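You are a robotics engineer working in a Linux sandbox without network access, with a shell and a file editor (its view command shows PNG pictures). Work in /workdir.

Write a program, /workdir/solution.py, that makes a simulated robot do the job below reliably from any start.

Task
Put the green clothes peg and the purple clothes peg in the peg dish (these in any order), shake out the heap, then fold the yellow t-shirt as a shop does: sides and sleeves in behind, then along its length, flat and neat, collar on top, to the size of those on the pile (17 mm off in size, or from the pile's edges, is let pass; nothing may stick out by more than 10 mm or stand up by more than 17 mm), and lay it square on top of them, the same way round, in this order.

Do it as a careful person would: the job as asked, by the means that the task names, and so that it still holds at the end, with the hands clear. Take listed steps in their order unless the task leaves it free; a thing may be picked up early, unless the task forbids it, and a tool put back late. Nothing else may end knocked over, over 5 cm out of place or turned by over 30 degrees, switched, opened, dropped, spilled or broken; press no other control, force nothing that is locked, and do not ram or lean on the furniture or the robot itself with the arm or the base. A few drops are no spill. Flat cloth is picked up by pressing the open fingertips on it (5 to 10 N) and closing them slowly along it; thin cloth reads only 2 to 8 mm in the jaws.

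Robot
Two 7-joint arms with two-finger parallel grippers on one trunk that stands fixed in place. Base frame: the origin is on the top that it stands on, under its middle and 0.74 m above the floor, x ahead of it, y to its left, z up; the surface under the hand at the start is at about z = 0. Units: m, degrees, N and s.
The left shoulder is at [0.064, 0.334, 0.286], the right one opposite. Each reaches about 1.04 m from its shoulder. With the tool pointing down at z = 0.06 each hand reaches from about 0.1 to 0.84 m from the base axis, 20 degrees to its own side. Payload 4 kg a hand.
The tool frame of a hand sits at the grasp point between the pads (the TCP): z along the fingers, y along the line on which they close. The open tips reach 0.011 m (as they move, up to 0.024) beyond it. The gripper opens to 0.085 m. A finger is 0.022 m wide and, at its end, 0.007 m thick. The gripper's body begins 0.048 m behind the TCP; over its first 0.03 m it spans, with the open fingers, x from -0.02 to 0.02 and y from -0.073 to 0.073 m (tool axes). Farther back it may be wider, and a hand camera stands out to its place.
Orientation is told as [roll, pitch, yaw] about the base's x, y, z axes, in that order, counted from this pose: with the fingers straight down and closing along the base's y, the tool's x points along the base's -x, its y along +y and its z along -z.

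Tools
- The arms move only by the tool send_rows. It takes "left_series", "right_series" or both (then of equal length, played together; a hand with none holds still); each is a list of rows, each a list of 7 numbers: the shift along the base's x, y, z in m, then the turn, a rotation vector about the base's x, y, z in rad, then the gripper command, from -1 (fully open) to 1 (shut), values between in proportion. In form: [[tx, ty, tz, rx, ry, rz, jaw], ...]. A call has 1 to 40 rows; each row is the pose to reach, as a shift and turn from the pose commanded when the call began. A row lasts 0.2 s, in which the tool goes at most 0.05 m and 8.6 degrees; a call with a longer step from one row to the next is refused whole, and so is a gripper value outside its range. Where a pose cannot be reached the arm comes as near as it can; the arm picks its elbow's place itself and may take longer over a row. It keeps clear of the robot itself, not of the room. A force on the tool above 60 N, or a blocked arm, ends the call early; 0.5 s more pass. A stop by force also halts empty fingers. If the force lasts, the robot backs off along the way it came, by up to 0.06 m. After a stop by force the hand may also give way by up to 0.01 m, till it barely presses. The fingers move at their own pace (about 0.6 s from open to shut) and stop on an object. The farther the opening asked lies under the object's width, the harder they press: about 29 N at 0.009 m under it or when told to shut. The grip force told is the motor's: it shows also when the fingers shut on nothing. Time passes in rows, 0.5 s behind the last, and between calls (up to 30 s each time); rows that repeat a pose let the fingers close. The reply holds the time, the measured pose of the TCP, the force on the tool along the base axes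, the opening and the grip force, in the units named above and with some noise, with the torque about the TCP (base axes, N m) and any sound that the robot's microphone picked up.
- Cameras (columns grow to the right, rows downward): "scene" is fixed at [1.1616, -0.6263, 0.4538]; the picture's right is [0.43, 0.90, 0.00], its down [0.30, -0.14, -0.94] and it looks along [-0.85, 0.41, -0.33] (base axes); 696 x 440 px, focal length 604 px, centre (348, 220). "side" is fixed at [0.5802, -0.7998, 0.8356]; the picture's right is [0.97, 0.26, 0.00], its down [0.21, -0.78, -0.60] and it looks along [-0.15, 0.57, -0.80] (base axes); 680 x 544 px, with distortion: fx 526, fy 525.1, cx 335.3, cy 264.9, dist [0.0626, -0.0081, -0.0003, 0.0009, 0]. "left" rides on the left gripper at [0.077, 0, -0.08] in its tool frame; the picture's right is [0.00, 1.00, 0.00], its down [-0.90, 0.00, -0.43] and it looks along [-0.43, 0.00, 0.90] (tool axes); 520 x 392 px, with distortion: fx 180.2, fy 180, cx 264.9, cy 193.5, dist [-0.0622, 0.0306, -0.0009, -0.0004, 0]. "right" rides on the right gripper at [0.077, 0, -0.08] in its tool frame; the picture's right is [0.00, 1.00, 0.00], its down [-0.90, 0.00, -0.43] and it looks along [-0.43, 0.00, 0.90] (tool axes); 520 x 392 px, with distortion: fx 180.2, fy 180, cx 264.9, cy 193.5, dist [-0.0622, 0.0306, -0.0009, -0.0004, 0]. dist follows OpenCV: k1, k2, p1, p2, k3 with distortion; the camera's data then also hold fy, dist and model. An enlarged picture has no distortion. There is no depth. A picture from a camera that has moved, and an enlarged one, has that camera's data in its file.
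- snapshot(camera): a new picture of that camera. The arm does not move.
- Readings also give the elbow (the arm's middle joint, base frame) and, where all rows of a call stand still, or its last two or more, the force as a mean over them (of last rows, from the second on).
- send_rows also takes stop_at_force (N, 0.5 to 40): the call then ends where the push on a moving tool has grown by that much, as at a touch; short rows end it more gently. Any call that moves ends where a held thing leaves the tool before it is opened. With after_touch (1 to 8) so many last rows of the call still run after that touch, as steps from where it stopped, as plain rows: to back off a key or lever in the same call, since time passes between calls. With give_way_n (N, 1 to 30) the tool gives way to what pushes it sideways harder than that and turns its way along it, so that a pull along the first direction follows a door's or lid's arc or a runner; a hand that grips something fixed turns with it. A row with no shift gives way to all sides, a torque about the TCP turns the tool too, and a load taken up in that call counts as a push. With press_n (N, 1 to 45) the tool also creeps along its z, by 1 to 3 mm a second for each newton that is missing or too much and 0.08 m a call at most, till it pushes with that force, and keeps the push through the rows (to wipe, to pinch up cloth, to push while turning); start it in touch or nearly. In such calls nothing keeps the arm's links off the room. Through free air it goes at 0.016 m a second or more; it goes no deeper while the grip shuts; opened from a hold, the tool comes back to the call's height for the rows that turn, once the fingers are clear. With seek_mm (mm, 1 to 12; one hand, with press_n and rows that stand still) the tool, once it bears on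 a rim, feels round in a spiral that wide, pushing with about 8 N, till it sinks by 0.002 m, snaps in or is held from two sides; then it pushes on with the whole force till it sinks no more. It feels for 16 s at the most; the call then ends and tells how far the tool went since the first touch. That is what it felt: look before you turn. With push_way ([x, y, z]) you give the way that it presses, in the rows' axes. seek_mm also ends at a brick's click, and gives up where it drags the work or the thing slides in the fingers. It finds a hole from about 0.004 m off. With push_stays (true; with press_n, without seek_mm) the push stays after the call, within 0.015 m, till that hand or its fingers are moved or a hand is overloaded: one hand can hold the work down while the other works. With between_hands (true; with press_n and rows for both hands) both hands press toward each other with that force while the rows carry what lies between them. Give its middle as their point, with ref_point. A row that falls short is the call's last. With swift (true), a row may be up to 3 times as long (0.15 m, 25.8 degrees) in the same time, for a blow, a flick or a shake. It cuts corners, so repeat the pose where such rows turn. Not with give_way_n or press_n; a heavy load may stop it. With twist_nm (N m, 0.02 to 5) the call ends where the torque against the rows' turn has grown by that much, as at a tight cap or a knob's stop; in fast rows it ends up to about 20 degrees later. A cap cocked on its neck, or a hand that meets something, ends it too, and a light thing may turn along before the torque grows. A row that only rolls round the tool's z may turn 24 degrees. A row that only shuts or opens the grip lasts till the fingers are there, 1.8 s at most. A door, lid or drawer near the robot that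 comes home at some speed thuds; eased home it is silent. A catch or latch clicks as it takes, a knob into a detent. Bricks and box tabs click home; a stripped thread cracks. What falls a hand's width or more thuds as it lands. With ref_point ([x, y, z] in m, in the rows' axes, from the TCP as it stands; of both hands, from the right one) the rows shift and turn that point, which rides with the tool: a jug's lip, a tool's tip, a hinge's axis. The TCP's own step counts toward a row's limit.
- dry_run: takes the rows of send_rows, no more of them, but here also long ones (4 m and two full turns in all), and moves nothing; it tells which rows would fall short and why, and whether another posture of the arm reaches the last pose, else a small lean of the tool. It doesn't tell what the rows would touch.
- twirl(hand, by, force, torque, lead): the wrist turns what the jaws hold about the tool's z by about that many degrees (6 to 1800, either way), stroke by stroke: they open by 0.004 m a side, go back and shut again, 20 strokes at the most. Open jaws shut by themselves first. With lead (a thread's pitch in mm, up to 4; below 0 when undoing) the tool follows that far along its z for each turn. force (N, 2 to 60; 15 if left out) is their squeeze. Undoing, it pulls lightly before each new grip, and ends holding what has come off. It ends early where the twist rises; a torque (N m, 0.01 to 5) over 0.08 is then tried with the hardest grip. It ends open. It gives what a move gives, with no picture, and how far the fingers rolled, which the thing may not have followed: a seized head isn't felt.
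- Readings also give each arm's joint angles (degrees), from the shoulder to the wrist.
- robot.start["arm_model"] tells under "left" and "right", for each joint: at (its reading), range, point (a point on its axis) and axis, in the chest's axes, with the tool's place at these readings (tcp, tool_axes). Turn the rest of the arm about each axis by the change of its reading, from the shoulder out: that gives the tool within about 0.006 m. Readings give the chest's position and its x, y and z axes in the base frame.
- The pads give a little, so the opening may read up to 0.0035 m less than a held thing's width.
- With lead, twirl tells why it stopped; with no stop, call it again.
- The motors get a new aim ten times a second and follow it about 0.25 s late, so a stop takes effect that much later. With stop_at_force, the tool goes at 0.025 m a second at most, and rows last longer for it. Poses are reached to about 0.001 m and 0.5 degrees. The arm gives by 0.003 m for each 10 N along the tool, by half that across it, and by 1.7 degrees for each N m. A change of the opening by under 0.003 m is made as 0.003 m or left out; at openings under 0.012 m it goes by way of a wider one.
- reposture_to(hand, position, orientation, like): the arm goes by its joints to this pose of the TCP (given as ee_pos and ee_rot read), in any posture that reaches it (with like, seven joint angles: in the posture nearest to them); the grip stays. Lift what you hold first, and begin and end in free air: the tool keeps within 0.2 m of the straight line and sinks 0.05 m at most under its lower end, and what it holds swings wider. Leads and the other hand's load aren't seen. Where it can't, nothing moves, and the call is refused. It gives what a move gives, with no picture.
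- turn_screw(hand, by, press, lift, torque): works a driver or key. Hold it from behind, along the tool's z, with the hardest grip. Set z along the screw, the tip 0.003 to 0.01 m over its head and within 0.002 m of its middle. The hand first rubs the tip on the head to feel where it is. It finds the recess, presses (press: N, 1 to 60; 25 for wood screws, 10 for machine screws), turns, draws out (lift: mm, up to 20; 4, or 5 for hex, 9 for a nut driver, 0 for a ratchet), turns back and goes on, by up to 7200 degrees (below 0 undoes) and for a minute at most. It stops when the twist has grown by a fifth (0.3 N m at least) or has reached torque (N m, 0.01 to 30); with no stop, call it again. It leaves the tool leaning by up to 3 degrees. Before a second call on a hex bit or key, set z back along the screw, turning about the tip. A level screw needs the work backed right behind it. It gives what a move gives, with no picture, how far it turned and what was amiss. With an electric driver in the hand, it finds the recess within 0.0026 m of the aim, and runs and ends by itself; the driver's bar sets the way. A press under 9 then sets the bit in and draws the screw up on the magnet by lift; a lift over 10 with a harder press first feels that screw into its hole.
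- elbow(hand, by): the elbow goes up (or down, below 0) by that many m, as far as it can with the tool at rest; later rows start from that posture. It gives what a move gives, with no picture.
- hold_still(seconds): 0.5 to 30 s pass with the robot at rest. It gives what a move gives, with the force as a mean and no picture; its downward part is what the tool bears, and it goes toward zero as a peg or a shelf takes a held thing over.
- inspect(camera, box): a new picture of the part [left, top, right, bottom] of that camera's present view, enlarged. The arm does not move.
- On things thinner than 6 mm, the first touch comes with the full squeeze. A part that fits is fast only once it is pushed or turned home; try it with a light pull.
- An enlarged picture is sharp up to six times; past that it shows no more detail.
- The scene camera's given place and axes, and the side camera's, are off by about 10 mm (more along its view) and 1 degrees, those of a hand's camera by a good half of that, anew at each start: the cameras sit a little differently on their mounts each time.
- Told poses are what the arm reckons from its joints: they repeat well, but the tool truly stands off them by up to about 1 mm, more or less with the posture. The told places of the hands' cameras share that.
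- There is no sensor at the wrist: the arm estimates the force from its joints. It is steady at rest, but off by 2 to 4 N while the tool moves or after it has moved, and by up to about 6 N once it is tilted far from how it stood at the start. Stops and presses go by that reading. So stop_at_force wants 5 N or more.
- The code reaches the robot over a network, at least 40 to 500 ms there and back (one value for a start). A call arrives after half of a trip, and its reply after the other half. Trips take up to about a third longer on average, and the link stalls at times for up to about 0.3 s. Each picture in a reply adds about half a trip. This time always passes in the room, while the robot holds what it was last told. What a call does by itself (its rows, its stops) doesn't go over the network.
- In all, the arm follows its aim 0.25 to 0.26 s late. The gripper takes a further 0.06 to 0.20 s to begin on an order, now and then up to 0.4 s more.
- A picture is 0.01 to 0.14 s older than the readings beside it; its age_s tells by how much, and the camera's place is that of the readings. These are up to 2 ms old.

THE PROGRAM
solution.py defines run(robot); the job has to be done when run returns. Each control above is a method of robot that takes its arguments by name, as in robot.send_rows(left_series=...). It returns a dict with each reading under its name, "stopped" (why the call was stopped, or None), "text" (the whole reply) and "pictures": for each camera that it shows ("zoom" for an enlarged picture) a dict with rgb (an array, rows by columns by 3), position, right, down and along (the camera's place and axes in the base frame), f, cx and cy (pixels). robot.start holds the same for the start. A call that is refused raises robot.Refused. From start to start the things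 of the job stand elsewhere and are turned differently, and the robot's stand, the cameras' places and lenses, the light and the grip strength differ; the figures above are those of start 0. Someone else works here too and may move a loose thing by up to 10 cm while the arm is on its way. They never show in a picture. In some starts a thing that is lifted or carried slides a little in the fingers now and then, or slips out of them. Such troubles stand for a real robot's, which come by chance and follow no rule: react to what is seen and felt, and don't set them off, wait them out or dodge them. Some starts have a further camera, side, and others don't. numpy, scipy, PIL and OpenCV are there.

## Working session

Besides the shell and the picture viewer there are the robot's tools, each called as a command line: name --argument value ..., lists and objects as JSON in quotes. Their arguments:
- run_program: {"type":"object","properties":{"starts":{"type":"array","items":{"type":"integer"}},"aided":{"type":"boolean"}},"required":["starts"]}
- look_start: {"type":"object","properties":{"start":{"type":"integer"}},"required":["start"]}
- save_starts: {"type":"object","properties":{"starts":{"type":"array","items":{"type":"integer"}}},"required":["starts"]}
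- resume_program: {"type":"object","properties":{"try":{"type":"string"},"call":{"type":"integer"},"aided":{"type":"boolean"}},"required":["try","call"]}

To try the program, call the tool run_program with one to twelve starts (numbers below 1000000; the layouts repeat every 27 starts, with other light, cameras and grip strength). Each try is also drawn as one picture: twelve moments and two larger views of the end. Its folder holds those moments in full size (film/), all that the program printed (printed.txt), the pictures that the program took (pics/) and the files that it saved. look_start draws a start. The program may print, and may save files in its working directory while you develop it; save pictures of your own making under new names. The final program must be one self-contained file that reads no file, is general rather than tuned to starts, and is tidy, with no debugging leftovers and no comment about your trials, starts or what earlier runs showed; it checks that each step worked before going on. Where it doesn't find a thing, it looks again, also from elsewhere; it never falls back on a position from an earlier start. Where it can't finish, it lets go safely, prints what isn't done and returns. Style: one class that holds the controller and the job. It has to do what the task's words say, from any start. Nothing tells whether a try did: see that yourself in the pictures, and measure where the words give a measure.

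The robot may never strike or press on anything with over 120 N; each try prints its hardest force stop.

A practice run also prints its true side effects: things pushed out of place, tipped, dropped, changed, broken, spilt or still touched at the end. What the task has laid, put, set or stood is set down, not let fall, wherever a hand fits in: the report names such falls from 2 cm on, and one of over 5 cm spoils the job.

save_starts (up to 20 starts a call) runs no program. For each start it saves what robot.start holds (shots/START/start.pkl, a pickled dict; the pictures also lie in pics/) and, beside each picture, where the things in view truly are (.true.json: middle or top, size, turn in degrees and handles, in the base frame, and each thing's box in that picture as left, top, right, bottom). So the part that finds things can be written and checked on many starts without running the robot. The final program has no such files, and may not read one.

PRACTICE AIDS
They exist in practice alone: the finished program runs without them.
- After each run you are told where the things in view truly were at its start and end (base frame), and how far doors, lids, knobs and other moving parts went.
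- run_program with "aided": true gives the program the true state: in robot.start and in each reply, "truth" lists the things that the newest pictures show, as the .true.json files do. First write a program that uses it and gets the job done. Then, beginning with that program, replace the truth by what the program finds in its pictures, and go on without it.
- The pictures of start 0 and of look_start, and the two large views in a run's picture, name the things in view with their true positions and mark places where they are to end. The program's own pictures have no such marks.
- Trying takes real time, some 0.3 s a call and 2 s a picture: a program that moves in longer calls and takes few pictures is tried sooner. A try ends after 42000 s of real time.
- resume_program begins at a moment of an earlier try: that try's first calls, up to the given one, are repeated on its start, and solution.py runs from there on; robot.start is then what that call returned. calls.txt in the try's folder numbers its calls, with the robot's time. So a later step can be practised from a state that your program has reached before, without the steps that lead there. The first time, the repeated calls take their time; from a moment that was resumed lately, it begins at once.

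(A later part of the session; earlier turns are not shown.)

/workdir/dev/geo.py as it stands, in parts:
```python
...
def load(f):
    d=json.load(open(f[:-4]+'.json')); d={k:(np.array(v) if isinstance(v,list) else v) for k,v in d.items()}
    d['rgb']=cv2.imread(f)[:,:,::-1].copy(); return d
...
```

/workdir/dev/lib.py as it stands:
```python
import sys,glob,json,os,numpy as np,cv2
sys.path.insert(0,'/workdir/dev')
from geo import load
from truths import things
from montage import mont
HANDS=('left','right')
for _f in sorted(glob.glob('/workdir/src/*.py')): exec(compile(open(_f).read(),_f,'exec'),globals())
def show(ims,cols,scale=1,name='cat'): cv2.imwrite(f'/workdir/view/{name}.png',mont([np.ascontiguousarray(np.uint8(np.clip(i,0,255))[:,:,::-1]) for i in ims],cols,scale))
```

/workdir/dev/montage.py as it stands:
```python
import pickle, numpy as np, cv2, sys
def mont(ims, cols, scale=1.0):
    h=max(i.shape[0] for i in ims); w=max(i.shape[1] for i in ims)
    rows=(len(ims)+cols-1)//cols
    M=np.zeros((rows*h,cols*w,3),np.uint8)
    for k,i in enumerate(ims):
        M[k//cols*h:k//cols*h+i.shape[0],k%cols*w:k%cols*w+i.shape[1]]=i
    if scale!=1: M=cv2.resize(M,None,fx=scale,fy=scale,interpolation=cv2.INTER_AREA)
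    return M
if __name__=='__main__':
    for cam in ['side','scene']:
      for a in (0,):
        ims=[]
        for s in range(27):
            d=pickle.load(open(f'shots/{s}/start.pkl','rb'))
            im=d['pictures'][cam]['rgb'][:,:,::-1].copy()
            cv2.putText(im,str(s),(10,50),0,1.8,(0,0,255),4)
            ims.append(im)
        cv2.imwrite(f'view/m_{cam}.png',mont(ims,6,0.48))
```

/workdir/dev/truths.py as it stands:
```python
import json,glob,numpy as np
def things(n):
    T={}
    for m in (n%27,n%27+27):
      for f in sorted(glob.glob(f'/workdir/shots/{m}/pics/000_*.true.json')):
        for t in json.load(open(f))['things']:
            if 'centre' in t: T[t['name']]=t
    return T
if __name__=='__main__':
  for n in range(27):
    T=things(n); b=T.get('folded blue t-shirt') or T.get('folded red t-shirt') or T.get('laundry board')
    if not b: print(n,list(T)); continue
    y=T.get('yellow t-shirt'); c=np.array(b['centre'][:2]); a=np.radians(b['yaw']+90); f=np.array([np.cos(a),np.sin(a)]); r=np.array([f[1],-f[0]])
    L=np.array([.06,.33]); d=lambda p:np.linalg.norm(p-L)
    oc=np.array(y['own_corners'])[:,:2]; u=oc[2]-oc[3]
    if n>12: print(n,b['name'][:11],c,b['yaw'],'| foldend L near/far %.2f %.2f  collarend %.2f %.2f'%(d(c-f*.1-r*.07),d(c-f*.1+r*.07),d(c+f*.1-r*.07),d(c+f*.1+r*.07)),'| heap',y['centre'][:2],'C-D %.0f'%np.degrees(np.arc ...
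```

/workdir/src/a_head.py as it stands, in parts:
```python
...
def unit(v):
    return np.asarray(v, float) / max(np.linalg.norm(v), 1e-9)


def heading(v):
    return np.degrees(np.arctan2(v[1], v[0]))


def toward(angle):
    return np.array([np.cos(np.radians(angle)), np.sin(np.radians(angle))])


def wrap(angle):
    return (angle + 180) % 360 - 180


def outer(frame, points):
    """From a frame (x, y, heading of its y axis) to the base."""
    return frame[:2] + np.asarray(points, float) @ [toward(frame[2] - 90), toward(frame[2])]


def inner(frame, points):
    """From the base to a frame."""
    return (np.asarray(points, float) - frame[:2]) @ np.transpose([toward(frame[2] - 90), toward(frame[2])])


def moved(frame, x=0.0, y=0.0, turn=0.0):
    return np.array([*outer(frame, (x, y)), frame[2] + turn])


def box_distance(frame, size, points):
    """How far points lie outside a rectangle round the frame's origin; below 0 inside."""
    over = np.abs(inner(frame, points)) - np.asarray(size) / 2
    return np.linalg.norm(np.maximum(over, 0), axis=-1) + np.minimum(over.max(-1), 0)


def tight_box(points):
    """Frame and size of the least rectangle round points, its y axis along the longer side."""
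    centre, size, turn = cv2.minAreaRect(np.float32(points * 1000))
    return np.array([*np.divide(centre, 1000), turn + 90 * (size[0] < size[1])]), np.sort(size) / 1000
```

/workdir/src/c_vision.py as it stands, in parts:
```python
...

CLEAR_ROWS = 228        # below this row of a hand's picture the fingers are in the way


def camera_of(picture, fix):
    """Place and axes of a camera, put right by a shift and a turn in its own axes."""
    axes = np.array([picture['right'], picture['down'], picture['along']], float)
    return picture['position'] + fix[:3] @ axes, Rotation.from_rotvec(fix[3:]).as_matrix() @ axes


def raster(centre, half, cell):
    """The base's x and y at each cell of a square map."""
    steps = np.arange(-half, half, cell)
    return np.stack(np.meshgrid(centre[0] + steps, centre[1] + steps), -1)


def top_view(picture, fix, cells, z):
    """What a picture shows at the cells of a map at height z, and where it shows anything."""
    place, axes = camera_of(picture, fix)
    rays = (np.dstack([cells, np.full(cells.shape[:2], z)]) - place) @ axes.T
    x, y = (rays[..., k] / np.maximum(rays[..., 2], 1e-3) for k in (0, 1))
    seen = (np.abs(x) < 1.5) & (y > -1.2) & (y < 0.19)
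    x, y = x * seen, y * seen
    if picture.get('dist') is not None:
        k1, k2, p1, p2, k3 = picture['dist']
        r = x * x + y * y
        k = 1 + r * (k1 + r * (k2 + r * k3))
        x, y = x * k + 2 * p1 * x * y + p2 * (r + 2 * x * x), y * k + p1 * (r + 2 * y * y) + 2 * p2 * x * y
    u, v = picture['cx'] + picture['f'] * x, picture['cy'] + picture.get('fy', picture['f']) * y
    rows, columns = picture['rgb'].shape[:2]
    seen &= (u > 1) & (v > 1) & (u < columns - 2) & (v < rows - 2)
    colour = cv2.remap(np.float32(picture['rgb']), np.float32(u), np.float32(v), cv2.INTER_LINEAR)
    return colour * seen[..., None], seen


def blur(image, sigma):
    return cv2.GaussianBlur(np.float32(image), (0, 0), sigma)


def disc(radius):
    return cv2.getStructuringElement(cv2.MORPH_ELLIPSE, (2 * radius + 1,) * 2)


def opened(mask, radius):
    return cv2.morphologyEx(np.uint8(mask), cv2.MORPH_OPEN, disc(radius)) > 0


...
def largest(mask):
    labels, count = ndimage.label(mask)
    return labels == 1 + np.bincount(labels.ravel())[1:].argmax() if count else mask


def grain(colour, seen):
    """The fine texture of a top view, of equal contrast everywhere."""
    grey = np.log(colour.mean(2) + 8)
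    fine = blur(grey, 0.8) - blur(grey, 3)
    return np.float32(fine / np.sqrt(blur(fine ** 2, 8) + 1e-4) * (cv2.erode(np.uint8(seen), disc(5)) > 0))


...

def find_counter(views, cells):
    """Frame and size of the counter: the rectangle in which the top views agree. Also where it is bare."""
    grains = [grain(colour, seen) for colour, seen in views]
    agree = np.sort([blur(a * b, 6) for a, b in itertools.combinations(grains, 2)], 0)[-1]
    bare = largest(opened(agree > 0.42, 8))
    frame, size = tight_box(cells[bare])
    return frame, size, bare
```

View /workdir/view/cat.png

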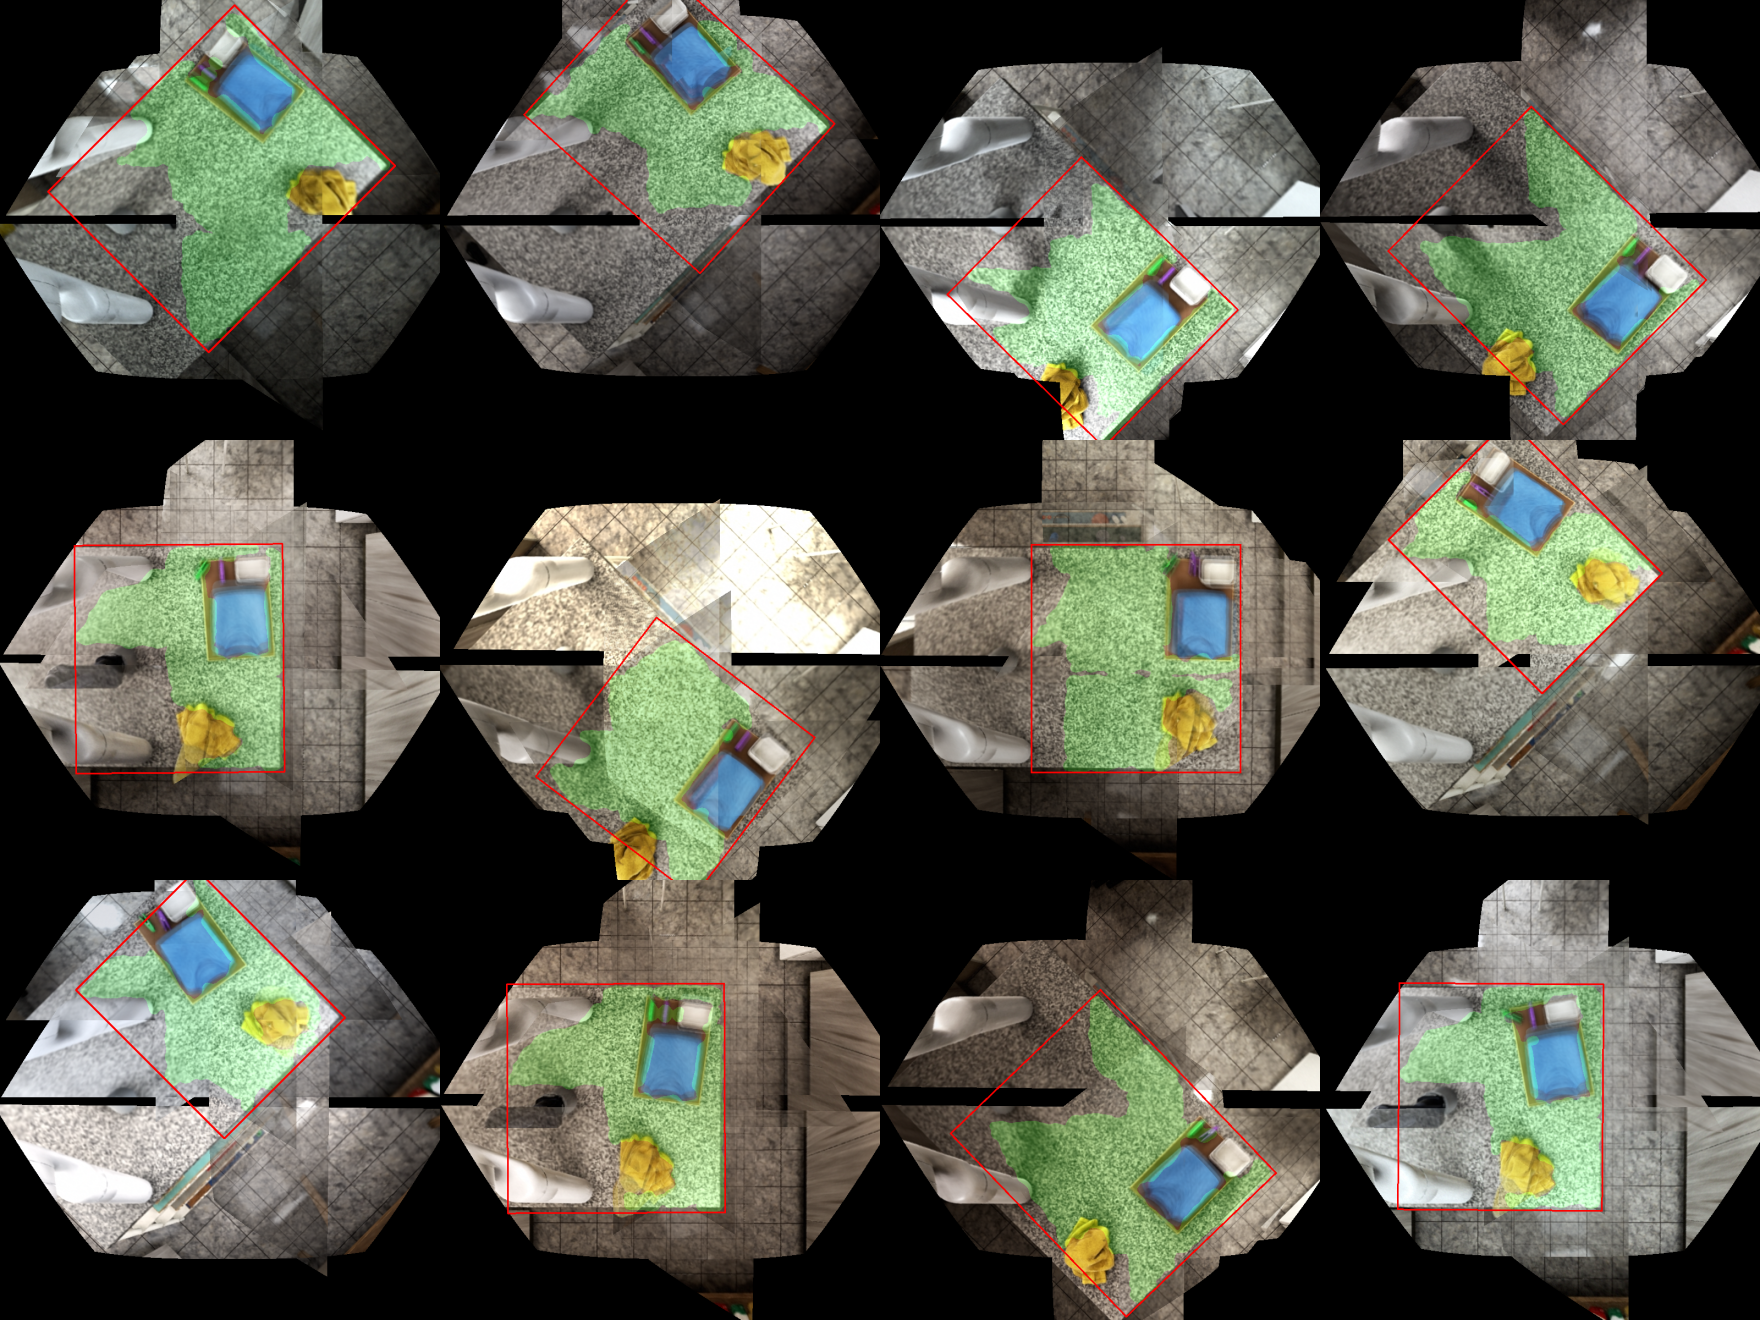

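```bash
cd /workdir; cat > /tmp/t2.py <<'E'
import sys; sys.path.insert(0,'/workdir/dev')
from lib import *
import pickle
F=pickle.load(open('/tmp/fix004.pkl','rb')); ims=[]
np.set_printoptions(suppress=True,linewidth=200)
for s in F:
    fs=sorted(glob.glob(f'/workdir/runs/004_start{s}/pics/*.png')); T=things(s)
    z=[f for f in fs if 'zoom' in f]; hand=fs[fs.index(z[0])-1][:-4].split('_')[-1]
    p=load(fs[fs.index(z[0])-1]); cells=raster((0.35,0),0.8,0.004); col,seen=top_view(p,F[s][hand],cells,0)
    b=T.get('laundry board')
    if not b or 'peg dish' not in T or 'folded blue t-shirt' not in T: continue
    fr=np.array([*b['centre'][:2],b['yaw']+90]); near=seen&(box_distance(moved(fr,-0.1,0.1),(0.3,0.4),cells)<0)&(box_distance(fr,(0.3,0.42),cells)>0)
    g=np.median(col[near],0); line=f'{s} grey {g.round()} '
    p=load(z[0]); cells=raster(fr[:2],0.25,0.001)
    for n,zz in(('green clothes peg',.026),('purple clothes peg',.026),('peg dish',.016),('folded blue t-shirt',.054),('laundry board',.012)):
        t=T[n]; col,seen=top_view(p,F[s][hand],cells,zz); f=np.array([*t['centre'][:2],t['yaw']+90]); sz=np.array(t['size'][:2])*0.6
        if 'board' in n: f=moved(f,0,-0.075); sz=(0.18,0.01)
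        m=seen&(box_distance(f,sz,cells)<0); c=np.median(col[m],0)/g; line+=f'{n[:5]} {(c/c.max()).round(2)}*{c.max():.1f} '
    print(line)
    col,seen=top_view(p,F[s][hand],np.array(outer(fr,raster((0,0),0.22,0.001)[::-1])),0.03); ims.append(col/g*120)
show(ims,4,1)
E
python3 /tmp/t2.py
```

```text
0 grey [140. 142. 135.] green [0.33 1.   0.5 ]*1.3 purpl [0.67 0.37 1.  ]*1.4 peg d [0.99 1.   0.99]*1.3 folde [0.33 0.64 1.  ]*1.4 laund [1.   0.71 0.49]*0.4 
2 grey [141. 136. 131.] green [0.37 1.   0.55]*1.2 purpl [0.69 0.4  1.  ]*1.3 peg d [0.97 0.99 1.  ]*1.3 folde [0.33 0.64 1.  ]*1.3 laund [1.   0.65 0.4 ]*0.4 
4 grey [182. 180. 176.] green [0.31 1.   0.48]*1.1 purpl [0.67 0.36 1.  ]*1.1 peg d [0.99 1.   0.99]*1.2 folde [0.36 0.67 1.  ]*1.2 laund [0.62 0.79 1.  ]*0.5 
7 grey [151. 139. 130.] green [0.88 1.   0.8 ]*0.5 purpl [0.71 0.41 1.  ]*1.4 peg d [0.95 0.99 1.  ]*1.3 folde [0.4  0.71 1.  ]*1.4 laund [1.   0.68 0.44]*0.5 
8 grey [123. 114. 101.] green [0.37 1.   0.56]*1.9 purpl [0.66 0.37 1.  ]*2.0 peg d [0.93 0.97 1.  ]*2.0 folde [0.35 0.65 1.  ]*2.0 laund [0.41 0.66 1.  ]*1.8 
19 grey [179. 172. 156.] green [0.37 1.   0.54]*1.2 purpl [0.76 0.47 1.  ]*1.1 peg d [0.95 0.97 1.  ]*1.3 folde [0.36 0.66 1.  ]*1.2 laund [1.   0.68 0.44]*0.4 
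20 grey [146. 148. 152.] green [0.5  1.   0.63]*1.1 purpl [0.78 0.5  1.  ]*1.2 peg d [0.99 1.   0.99]*1.4 folde [0.38 0.7  1.  ]*1.3 laund [1.  0.7 0.5]*0.4 
21 grey [138. 123. 109.] green [0.34 1.   0.49]*1.2 purpl [0.68 0.38 1.  ]*1.3 peg d [0.93 0.97 1.  ]*1.5 folde [0.35 0.64 1.  ]*1.4 laund [1.   0.62 0.35]*0.4 
26 grey [161. 159. 156.] green [0.38 1.   0.55]*0.9 purpl [0.71 0.39 1.  ]*1.1 peg d [0.99 1.   1.  ]*1.1 folde [0.4  0.71 1.  ]*1.2 laund [1.   0.68 0.44]*0.4 
```

View /workdir/view/cat.png

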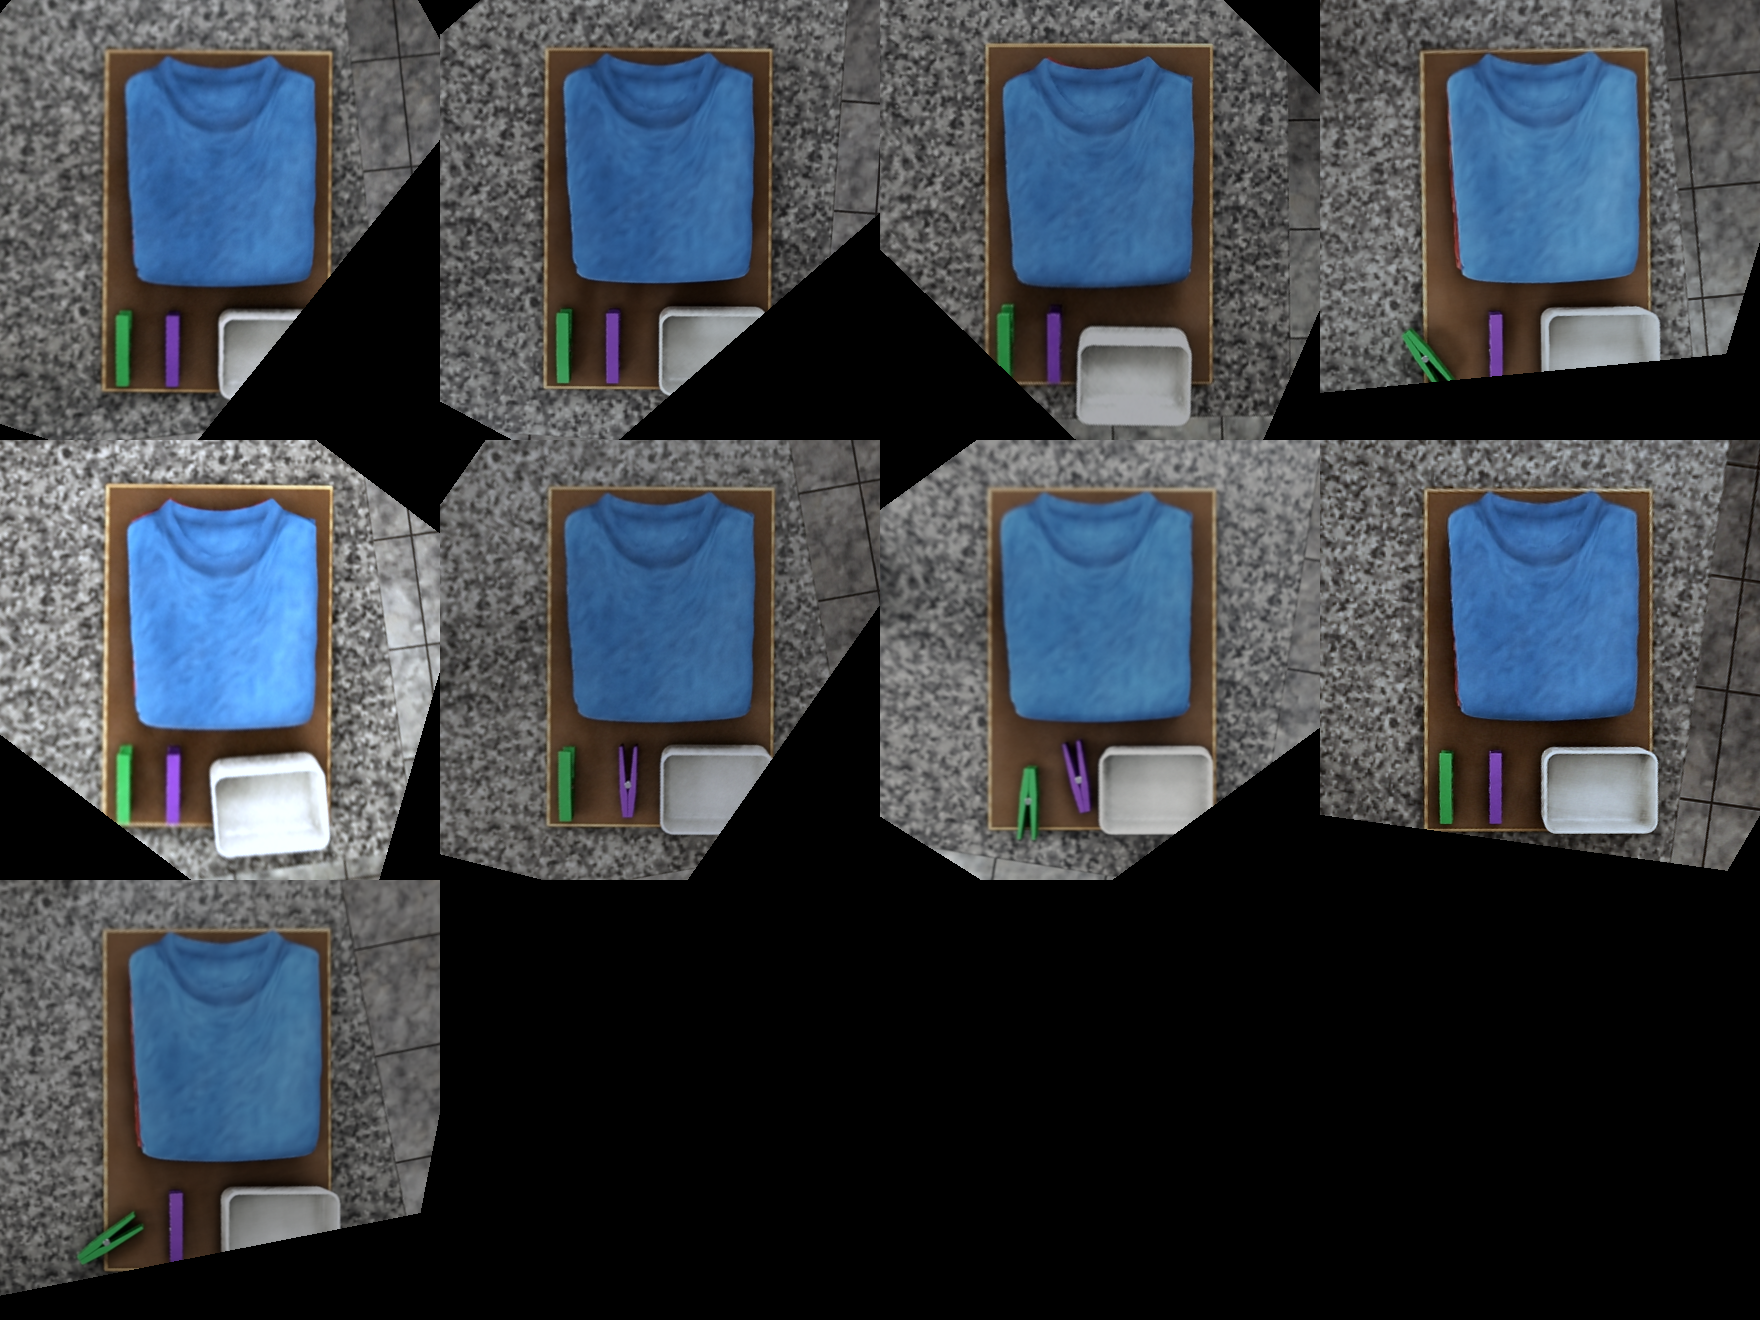

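```bash
cd /workdir; python3 - <<'E'
import sys; sys.path.insert(0,'/workdir/dev')
from lib import *
ims=[]
for f in('runs/006_start91/pics/027_left.png','runs/006_start91/pics/028_right.png','runs/004_start0/pics/007_right.png'):
    p=load(f); im=p['rgb'].copy()
    for x in np.arange(-1.25,1.3,.25): cv2.line(im,(int(p['cx']+180*x),190),(int(p['cx']+180*x),392),(255,0,0),1)
    for y in np.arange(0,1.1,.2): cv2.line(im,(0,int(p['cy']+180*y)),(520,int(p['cy']+180*y)),(255,0,0),1)
    ims.append(im)
show(ims,3,1.1)
E
```

```text
(no output)
```

View /workdir/view/cat.png

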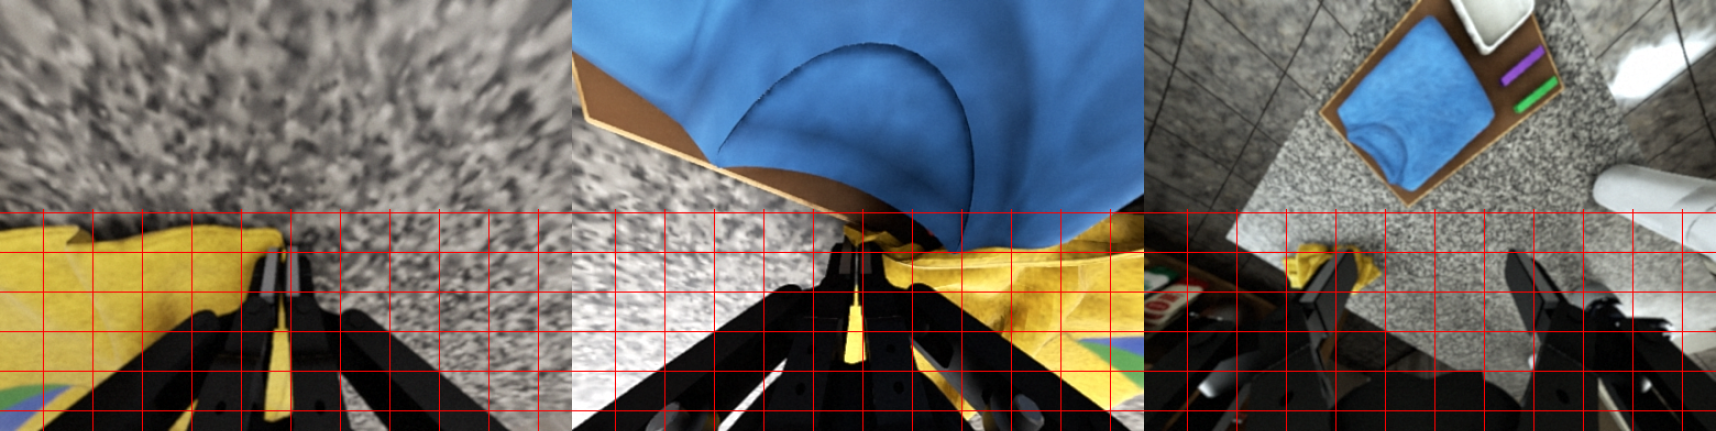

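```bash
cd /workdir; cat > src/b_arms.py <<'E'

# ---------------------------------------------------------------- the arms
# A pose is [fingertip x, y, z, lean toward x, lean toward y, yaw, opening], in m and degrees.

HANDS = ('left', 'right')
SHOULDER = {'left': np.array([0.06, 0.33, 0.286]), 'right': np.array([0.06, -0.33, 0.286])}
UPPER_ARM, FOREARM, HAND = 0.421, 0.314, 0.333
OPEN = 0.085
LENS = np.array([0.077, 0, -0.091])     # a hand's camera, in tool axes from the open fingertips
# Balls (x, y, z, radius) that enclose a hand, in tool axes from the fingertips, and the trunk.
HAND_BALLS = np.array([[0, 0, -0.035, 0.022], [0, 0.032, -0.08, 0.026], [0, -0.032, -0.08, 0.026],
                       [0, 0, -0.125, 0.042], [0, 0, -0.18, 0.045], [0, 0, -0.25, 0.047], [0, 0, -0.325, 0.058],
                       [0.08, 0, -0.108, 0.028], [-0.055, 0.025, -0.175, 0.024], [-0.055, -0.025, -0.175, 0.024]])
TRUNK_BALLS = np.array([[-0.1 * z, 0, z, 0.045 if z < 0.1 else 0.03] for z in np.arange(0.03, 0.9, 0.06)]
                       + [[0.06, y, z, 0.05 if z < 0.2 else 0.062]
                          for y in (-0.33, 0.33) for z in (0.04, 0.12, 0.2, 0.286)])
LEANS = np.array([(x, y) for x in range(-48, 49, 6) for y in range(-48, 49, 6) if np.hypot(x, y) < 50], float)


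def pose(xy, z, closing, gap=0.0, lean=(0, 0)):
    """A pose whose fingers close along the heading `closing`."""
    return np.array([xy[0], xy[1], z, lean[0], lean[1], closing - 90, gap], float)


def changed(p, shift=(0, 0, 0), **new):
    p = p.copy()
    p[:3] += shift
    for name, value in new.items():
        p[dict(xy=slice(0, 2), z=2, lean=slice(3, 5), yaw=5, gap=6)[name]] = value
    return p


REST = {'left': pose((0.40, 0.30), 0.34, 270, OPEN), 'right': pose((0.40, -0.30), 0.34, 270, OPEN)}


def turn_of(p):
    zero = np.zeros(p.shape[:-1])
    return (Rotation.from_rotvec(np.stack([p[..., 4], -p[..., 3], zero], -1), degrees=True)
            * Rotation.from_rotvec(np.stack([zero, zero, p[..., 5]], -1), degrees=True))


def tool_axes(p):
    return turn_of(p).as_matrix() * [-1, 1, -1]


def tip_reach(gap):
    """How far the fingertips stand beyond the TCP at this opening."""
    return np.interp(gap, [0, 0.02, 0.04, 0.06, OPEN], [0.0243, 0.0236, 0.0215, 0.0179, 0.011])


def tcp_of(p):
    return p[:3] - tool_axes(p)[:, 2] * tip_reach(p[6])


def roll_of(hand, p):
    """The wrist's roll from the middle of its range."""
    return p[..., 5] - 180 - heading((p[..., :2] - SHOULDER[hand][:2]).T)


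def overlap(a, b):
    """By how much two sets of balls lack their clearance."""
    apart = np.linalg.norm(a[..., :, None, :3] - b[..., None, :, :3], axis=-1) - a[..., :, None, 3] - b[..., None, :, 3]
    return np.maximum(0.022 - apart.min((-1, -2)), 0)


def arm_model(hand, poses):
    """How far each pose is from what the arm can do (m), and the balls that enclose the arm there."""
    axes, shoulder = tool_axes(poses), SHOULDER[hand]
    wrist = poses[:, :3] - HAND * axes[:, :, 2]
    out = wrist - shoulder
    far, level = np.linalg.norm(out, axis=1), np.hypot(out[:, 0], out[:, 1]) + 1e-9
    pitch = np.arctan2(out[:, 2], level) + np.arccos(
        np.clip((far ** 2 + UPPER_ARM ** 2 - FOREARM ** 2) / (2 * far * UPPER_ARM), -1, 1))
    elbow = shoulder + UPPER_ARM * np.c_[out[:, :2] * (np.cos(pitch) / level)[:, None], np.sin(pitch)]
    forearm = (wrist - elbow) / np.linalg.norm(wrist - elbow, axis=1)[:, None]
    bend = np.degrees(np.arccos(np.clip((forearm * axes[:, :, 2]).sum(1), -1, 1)))
    hinge = np.cross(forearm, axes[:, :, 2])
    hinge *= (np.sign(hinge[:, 1] * out[:, 0] - hinge[:, 0] * out[:, 1]) / (np.linalg.norm(hinge, axis=1) + 1e-9))[:, None]
    roll = np.degrees(np.arccos(np.clip(-(hinge * axes[:, :, 1]).sum(1), -1, 1)))
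    links = [wrist + (elbow - wrist) * k for k in (0.25, 0.5, 0.75, 1)] + [elbow + (shoulder - elbow) * k for k in (0.2, 0.4, 0.6)]
    centres = np.concatenate([poses[:, None, :3] + HAND_BALLS[:, :3] @ axes.transpose(0, 2, 1), np.stack(links, 1)], 1)
    radii = np.r_[HAND_BALLS[:, 3], 0.045, 0.045, 0.048, 0.06, 0.048, 0.048, 0.048]
    balls = np.concatenate([centres, np.broadcast_to(radii[:, None], centres.shape[:2] + (1,))], 2)
    lack = np.maximum([far - 0.712, 0.262 - far, 0.14 - level, 0.002 * (bend - 108), 0.002 * (12 - bend),
                       0.002 * (roll - 160), 0.012 - (centres[:, 1:, 2] - radii[1:]).min(1)], 0).sum(0)
    return lack + overlap(balls, TRUNK_BALLS), balls


def ease(poses, firm=False):
    """Cost and poses with the least leans that let the hands be there together. Firm: keep both fingertips level."""
    best = {}
    for hand, p in poses.items():
        tries = np.tile(p, (len(LEANS), 1))
        tries[:, 3:5] += LEANS @ [toward(p[5] + 90), toward(p[5])]
        lack, balls = arm_model(hand, tries)
        cost = 40 * lack + np.hypot(*LEANS.T) / 300 + firm * (np.abs(LEANS[:, 0]) / 15 + np.hypot(*LEANS.T) / 300)
        keep = np.argsort(cost)[:40]
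        best[hand] = tries[keep], cost[keep], balls[keep]
    if len(best) == 1:
        return best[hand][1][0], {hand: best[hand][0][0]}
    (left, left_cost, left_balls), (right, right_cost, right_balls) = best['left'], best['right']
    cost = left_cost[:, None] + right_cost
    if overlap(left_balls[0], right_balls[0]):
        cost += 40 * overlap(left_balls[:, None], right_balls[None])
    i, j = np.unravel_index(cost.argmin(), cost.shape)
    return cost[i, j], {'left': left[i], 'right': right[j]}


def between(path, step=0.04, turn=10):
    """A path (a list of poses by hand) cut into steps."""
    dense = [path[0]]
    for a, b in zip(path, path[1:]):
        count = 1 + int(max(max(np.linalg.norm(b[h][:3] - a[h][:3]) / step,
                                np.linalg.norm(b[h][3:6] - a[h][3:6]) / turn) for h in a))
        dense += [{h: a[h] + (b[h] - a[h]) * k / count for h in a} for k in range(1, count + 1)]
    return dense


def strain(path):
    """The most by which the arms fall short or come too near each other along a path."""
    dense = between(path)
    arms = [arm_model(hand, np.array([step[hand] for step in dense])) for hand in dense[0]]
    return (sum(arm[0] for arm in arms) + (overlap(arms[0][1], arms[1][1]) if len(arms) > 1 else 0)).max()


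def share(tracks, hands=HANDS, firm=(0,), flips=(0, 180)):
    """Cost and path of the easiest way to give each track (a list of poses) to a hand."""
    best = np.inf, None
    for names in itertools.permutations(hands, len(tracks)):
        for turns in itertools.product(flips, repeat=len(tracks)):
            given = {hand: np.array(track) for hand, track in zip(names, tracks)}
            for (hand, track), turn in zip(given.items(), turns):
                roll = roll_of(hand, track[0])
                track[:, 5] += wrap(roll + turn) - roll
            roll = [np.abs(roll_of(hand, track)).max() for hand, track in given.items()]
            cost, path = sum(roll) / 5000 + (max(roll) > 175) * 100, []
            for k in range(len(tracks[0])):
                if cost >= best[0]:
                    break
                more, poses = ease({hand: track[k] for hand, track in given.items()}, k in firm)
                cost, path = cost + more, path + [poses]
            else:
                best = min(best, (cost + 40 * strain(path), path), key=lambda found: found[0])
    return best


def viewpoints(hand, point, distance):
    """Poses from which the clear part of the hand's picture is centred on a point, and how awkward each is."""
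    out = heading(point[:2] - SHOULDER[hand][:2])
    poses = np.array([pose((0, 0), 0, out + yaw + 90, OPEN, toward(out) * tilt + toward(out + yaw + 180) * 8)
                      for yaw in range(30, 331, 15) for tilt in range(-24, 50, 4)])
    axes = tool_axes(poses)
    sight = axes @ unit([-0.14, 0, 1])
    poses[:, :3] = point - distance * sight - axes @ LENS
    lack, balls = arm_model(hand, poses)
    return poses, 40 * lack + np.degrees(np.arccos(np.clip(-sight[:, 2], -1, 1))) / 100, balls

E
python3 - <<'E'
import re
s=open('/workdir/src/c_vision.py').read()
s=s.replace("CLEAR_ROWS = 228        # below this row of a hand's picture the fingers are in the way\n\n\n","\n")
s=s.replace("    seen = (np.abs(x) < 1.5) & (y > -1.2) & (y < 0.19)\n","    fingers = (y > 0.11 + 0.8 * picture['gap']) & (np.abs(x) < 0.28 + 7 * picture['gap'])\n    seen = (np.abs(x) < 1.5) & (y > -1.2) & (y < 0.33) & ~fingers\n")
s=s[:s.index('def find_counter')]
s+='''def find_counter(views, cells):
    """Frame and size of the rectangle in which the top views agree, and the cells where it is bare."""
    grains = [grain(colour, seen) for colour, seen in views]
    agree = np.max([blur(a * b, 6) for a, b in itertools.combinations(grains, 2)], 0)
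    bare = largest(opened(agree > 0.45, 10))
    frame, size = tight_box(cells[bare])
    return frame, size - 0.02, bare


def tinted(colour, name):
    """Where a top view, balanced so that the counter is grey, has this colour."""
    r, g, b = np.moveaxis(blur(colour, 0.7) + 0.02, 2, 0)
    return {'yellow': (b < 0.55 * g) & (g > 0.66 * r) & (g < 1.12 * r) & (g > 0.3),
            'blue': (r < 0.62 * b) & (g > 1.25 * r) & (b > 1.1 * g) & (b > 0.2),
            'green': (r < 0.7 * g) & (b < 0.8 * g) & (g > 0.25),
            'purple': (g < 0.68 * b) & (r > 1.2 * g) & (r < 0.95 * b) & (b > 0.25),
            'red': (g < 0.5 * r) & (b < 0.55 * r) & (r > 0.3),
            'brown': (b < 0.66 * r) & (g < 0.88 * r) & (b < g)}[name]


def straighten(frame, points, band):
    """Frame and size of a four-sided patch: its y axis midway between the long sides, its origin in the middle."""
    for _ in range(3):
        x, y = inner(frame, points).T
        levels = np.linspace(*(y.min() + np.ptp(y) * np.array(band)), 12)
        sides = np.array([np.percentile(x[np.abs(y - level) < 0.005], (0.5, 99.5)) for level in levels])
        slope, middle = np.polyfit(levels, sides.mean(1), 1)
        frame = moved(frame, middle, (y.min() + y.max()) / 2, -np.degrees(np.arctan(slope)))
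    return frame, np.array([np.median(np.diff(sides)), np.ptp(y)])


def find_pile(points):
    """Frame (y toward the collar, whose tips stand out from that end) and size of the pile's top."""
    frame, size = straighten(tight_box(points)[0], points, (0.15, 0.8))
    y = inner(frame, points)[:, 1]
    if (y > size[1] / 2 - 0.012).sum() > (y < 0.012 - size[1] / 2).sum():
        frame = moved(frame, turn=180)
    return straighten(frame, points, (0.12, 0.82))


def find_dish(colour, seen, cells, allowed):
    """Frame of the box that is most evenly white, with a darker band round it, and how clear it is."""
    white = colour.min(2)
    white = cv2.dilate(cv2.erode(white, disc(3)), disc(3)) * (colour.max(2) < 1.35 * white + 0.05)
    white = np.float32((np.clip(blur(white, 1) / np.percentile(white[seen], 97), 0.5, 0.8) - 0.65) / 0.15 * seen)
    cell, best = cells[0, 1, 0] - cells[0, 0, 0], (0, None)
    patch = raster((0, 0), 0.08, 2 * cell)
    for angle in range(0, 180, 3):
        distance = box_distance(np.array([0, 0, angle]), DISH, patch)
        weights = 1.0 * (distance < 0) * (1 + 2 * (distance > -0.008)) - 2 * (distance > 0.001) * (distance < 0.01)
        score = cv2.filter2D(white[::2, ::2], -1, np.float32(weights / np.abs(weights).sum())) * allowed[::2, ::2]
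        if score.max() > best[0]:
            best = score.max(), np.array([*cells[::2, ::2].reshape(-1, 2)[score.argmax()], angle])
    return best[1], best[0]

'''
open('/workdir/src/c_vision.py','w').write(s)
E
cat > src/d_things.py <<'E'

# ---------------------------------------------------------------- the things

BOARD_TOP, PILE_TOP, DISH_FLOOR, DISH_RIM = 0.012, 0.054, 0.004, 0.030
BOARD, PILE, DISH = (0.24, 0.36), (0.189, 0.229), (0.08, 0.11)
PEGS = ('green', 'purple')

E
cat > /tmp/t3.py <<'E'
import sys; sys.path.insert(0,'/workdir/dev')
from lib import *
import pickle,time
F=pickle.load(open('/tmp/fix004.pkl','rb')); ims=[]
np.set_printoptions(suppress=True,linewidth=200)
for s in F:
    fs=sorted(glob.glob(f'/workdir/runs/004_start{s}/pics/*.png')); T=things(s)
    z=[f for f in fs if 'zoom' in f]; hand=fs[fs.index(z[0])-1][:-4].split('_')[-1]
    p=load(fs[fs.index(z[0])-1]); p['gap']=OPEN; cells=raster((0.35,0),0.8,0.004); col,seen=top_view(p,F[s][hand],cells,0)
    g=np.median(col[seen&(np.linalg.norm(cells-p['position'][:2]*0.6,axis=2)<0.15)],0)
    p=load(z[1]); p['gap']=OPEN; cells=raster(p['position'][:2],0.3,0.001); col,seen=top_view(p,F[s][hand],cells,0.045); col/=g
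    im=col*120; tr=lambda n,f:(np.round(inner(np.array([*T[n]['centre'][:2],T[n]['yaw']+90]),f[:2])*1000,1),round(wrap(f[2]-T[n]['yaw']-90),1)) if n in T else None
    for n,c in (('yellow',(255,255,0)),('blue',(0,0,255)),('green',(0,255,0)),('purple',(255,0,255)),('red',(255,0,0)),('brown',(120,40,0))): im[opened(tinted(col,n),1)]=c
    t=time.time(); d,sc=find_dish(col,seen,cells,seen); im[np.abs(box_distance(d,DISH,cells))<0.001]=(255,0,0)
    print(s,'dish',tr('peg dish',d),round(sc,2),round(time.time()-t,1),end=' ')
    p=load(z[0]); p['gap']=OPEN; col,seen=top_view(p,F[s][hand],cells,0.047); col/=g
    f,sz=find_pile(cells[largest(opened(tinted(col,'blue'),2))]); print('pile',tr('folded blue t-shirt',f),sz.round(3))
    ims.append(im)
show(ims,4,0.7)
E
python3 /tmp/t3.py
```

```text
0 dish (array([-3.7,  5.2]), np.float64(90.0)) 0.72 0.3 pile (array([-2. , -4.2]), np.float64(1.4)) [0.176 0.22 ]
2 dish (array([-2. ,  7.4]), np.float64(92.0)) 0.71 0.3 pile (array([-2.6, -3.2]), np.float64(1.3)) [0.176 0.219]
4 dish (array([ -21.8, -438.6]), np.float64(137.0)) 0.48 0.3 pile (array([-2.8, -2.1]), np.float64(0.5)) [0.176 0.218]
5 dish None 0.4 0.3 pile (array([ 1.2, -0.8]), np.float64(1.0)) [0.176 0.221]
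7 dish (array([0. , 7.9]), np.float64(92.0)) 0.54 0.3 pile (array([ 0.6, -2.8]), np.float64(1.3)) [0.175 0.219]
8 dish (array([ -13.9, -475.6]), np.float64(138.0)) 0.45 0.3 pile (array([-1. , -3.8]), np.float64(1.3)) [0.176 0.219]
13 dish None 0.77 0.3 pile None [0.176 0.218]
19 dish (array([-0.6, 10.1]), np.float64(88.0)) 0.65 0.3 pile (array([-1.7, -1.3]), np.float64(1.3)) [0.175 0.218]
20 dish (array([0.2, 8.3]), np.float64(93.0)) 0.74 0.3 pile (array([-1.3, -3. ]), np.float64(0.6)) [0.175 0.218]
21 dish (array([-1.8,  8. ]), np.float64(-86.0)) 0.74 0.3 pile (array([ 0.4, -1.6]), np.float64(1.0)) [0.175 0.219]
24 dish None 0.38 0.3 pile (array([-0.8, -1.3]), np.float64(1.1)) [0.176 0.22 ]
26 dish (array([-0.9,  8.6]), np.float64(92.0)) 0.47 0.3 pile (array([ 1.4, -2.2]), np.float64(0.9)) [0.174 0.219]
```

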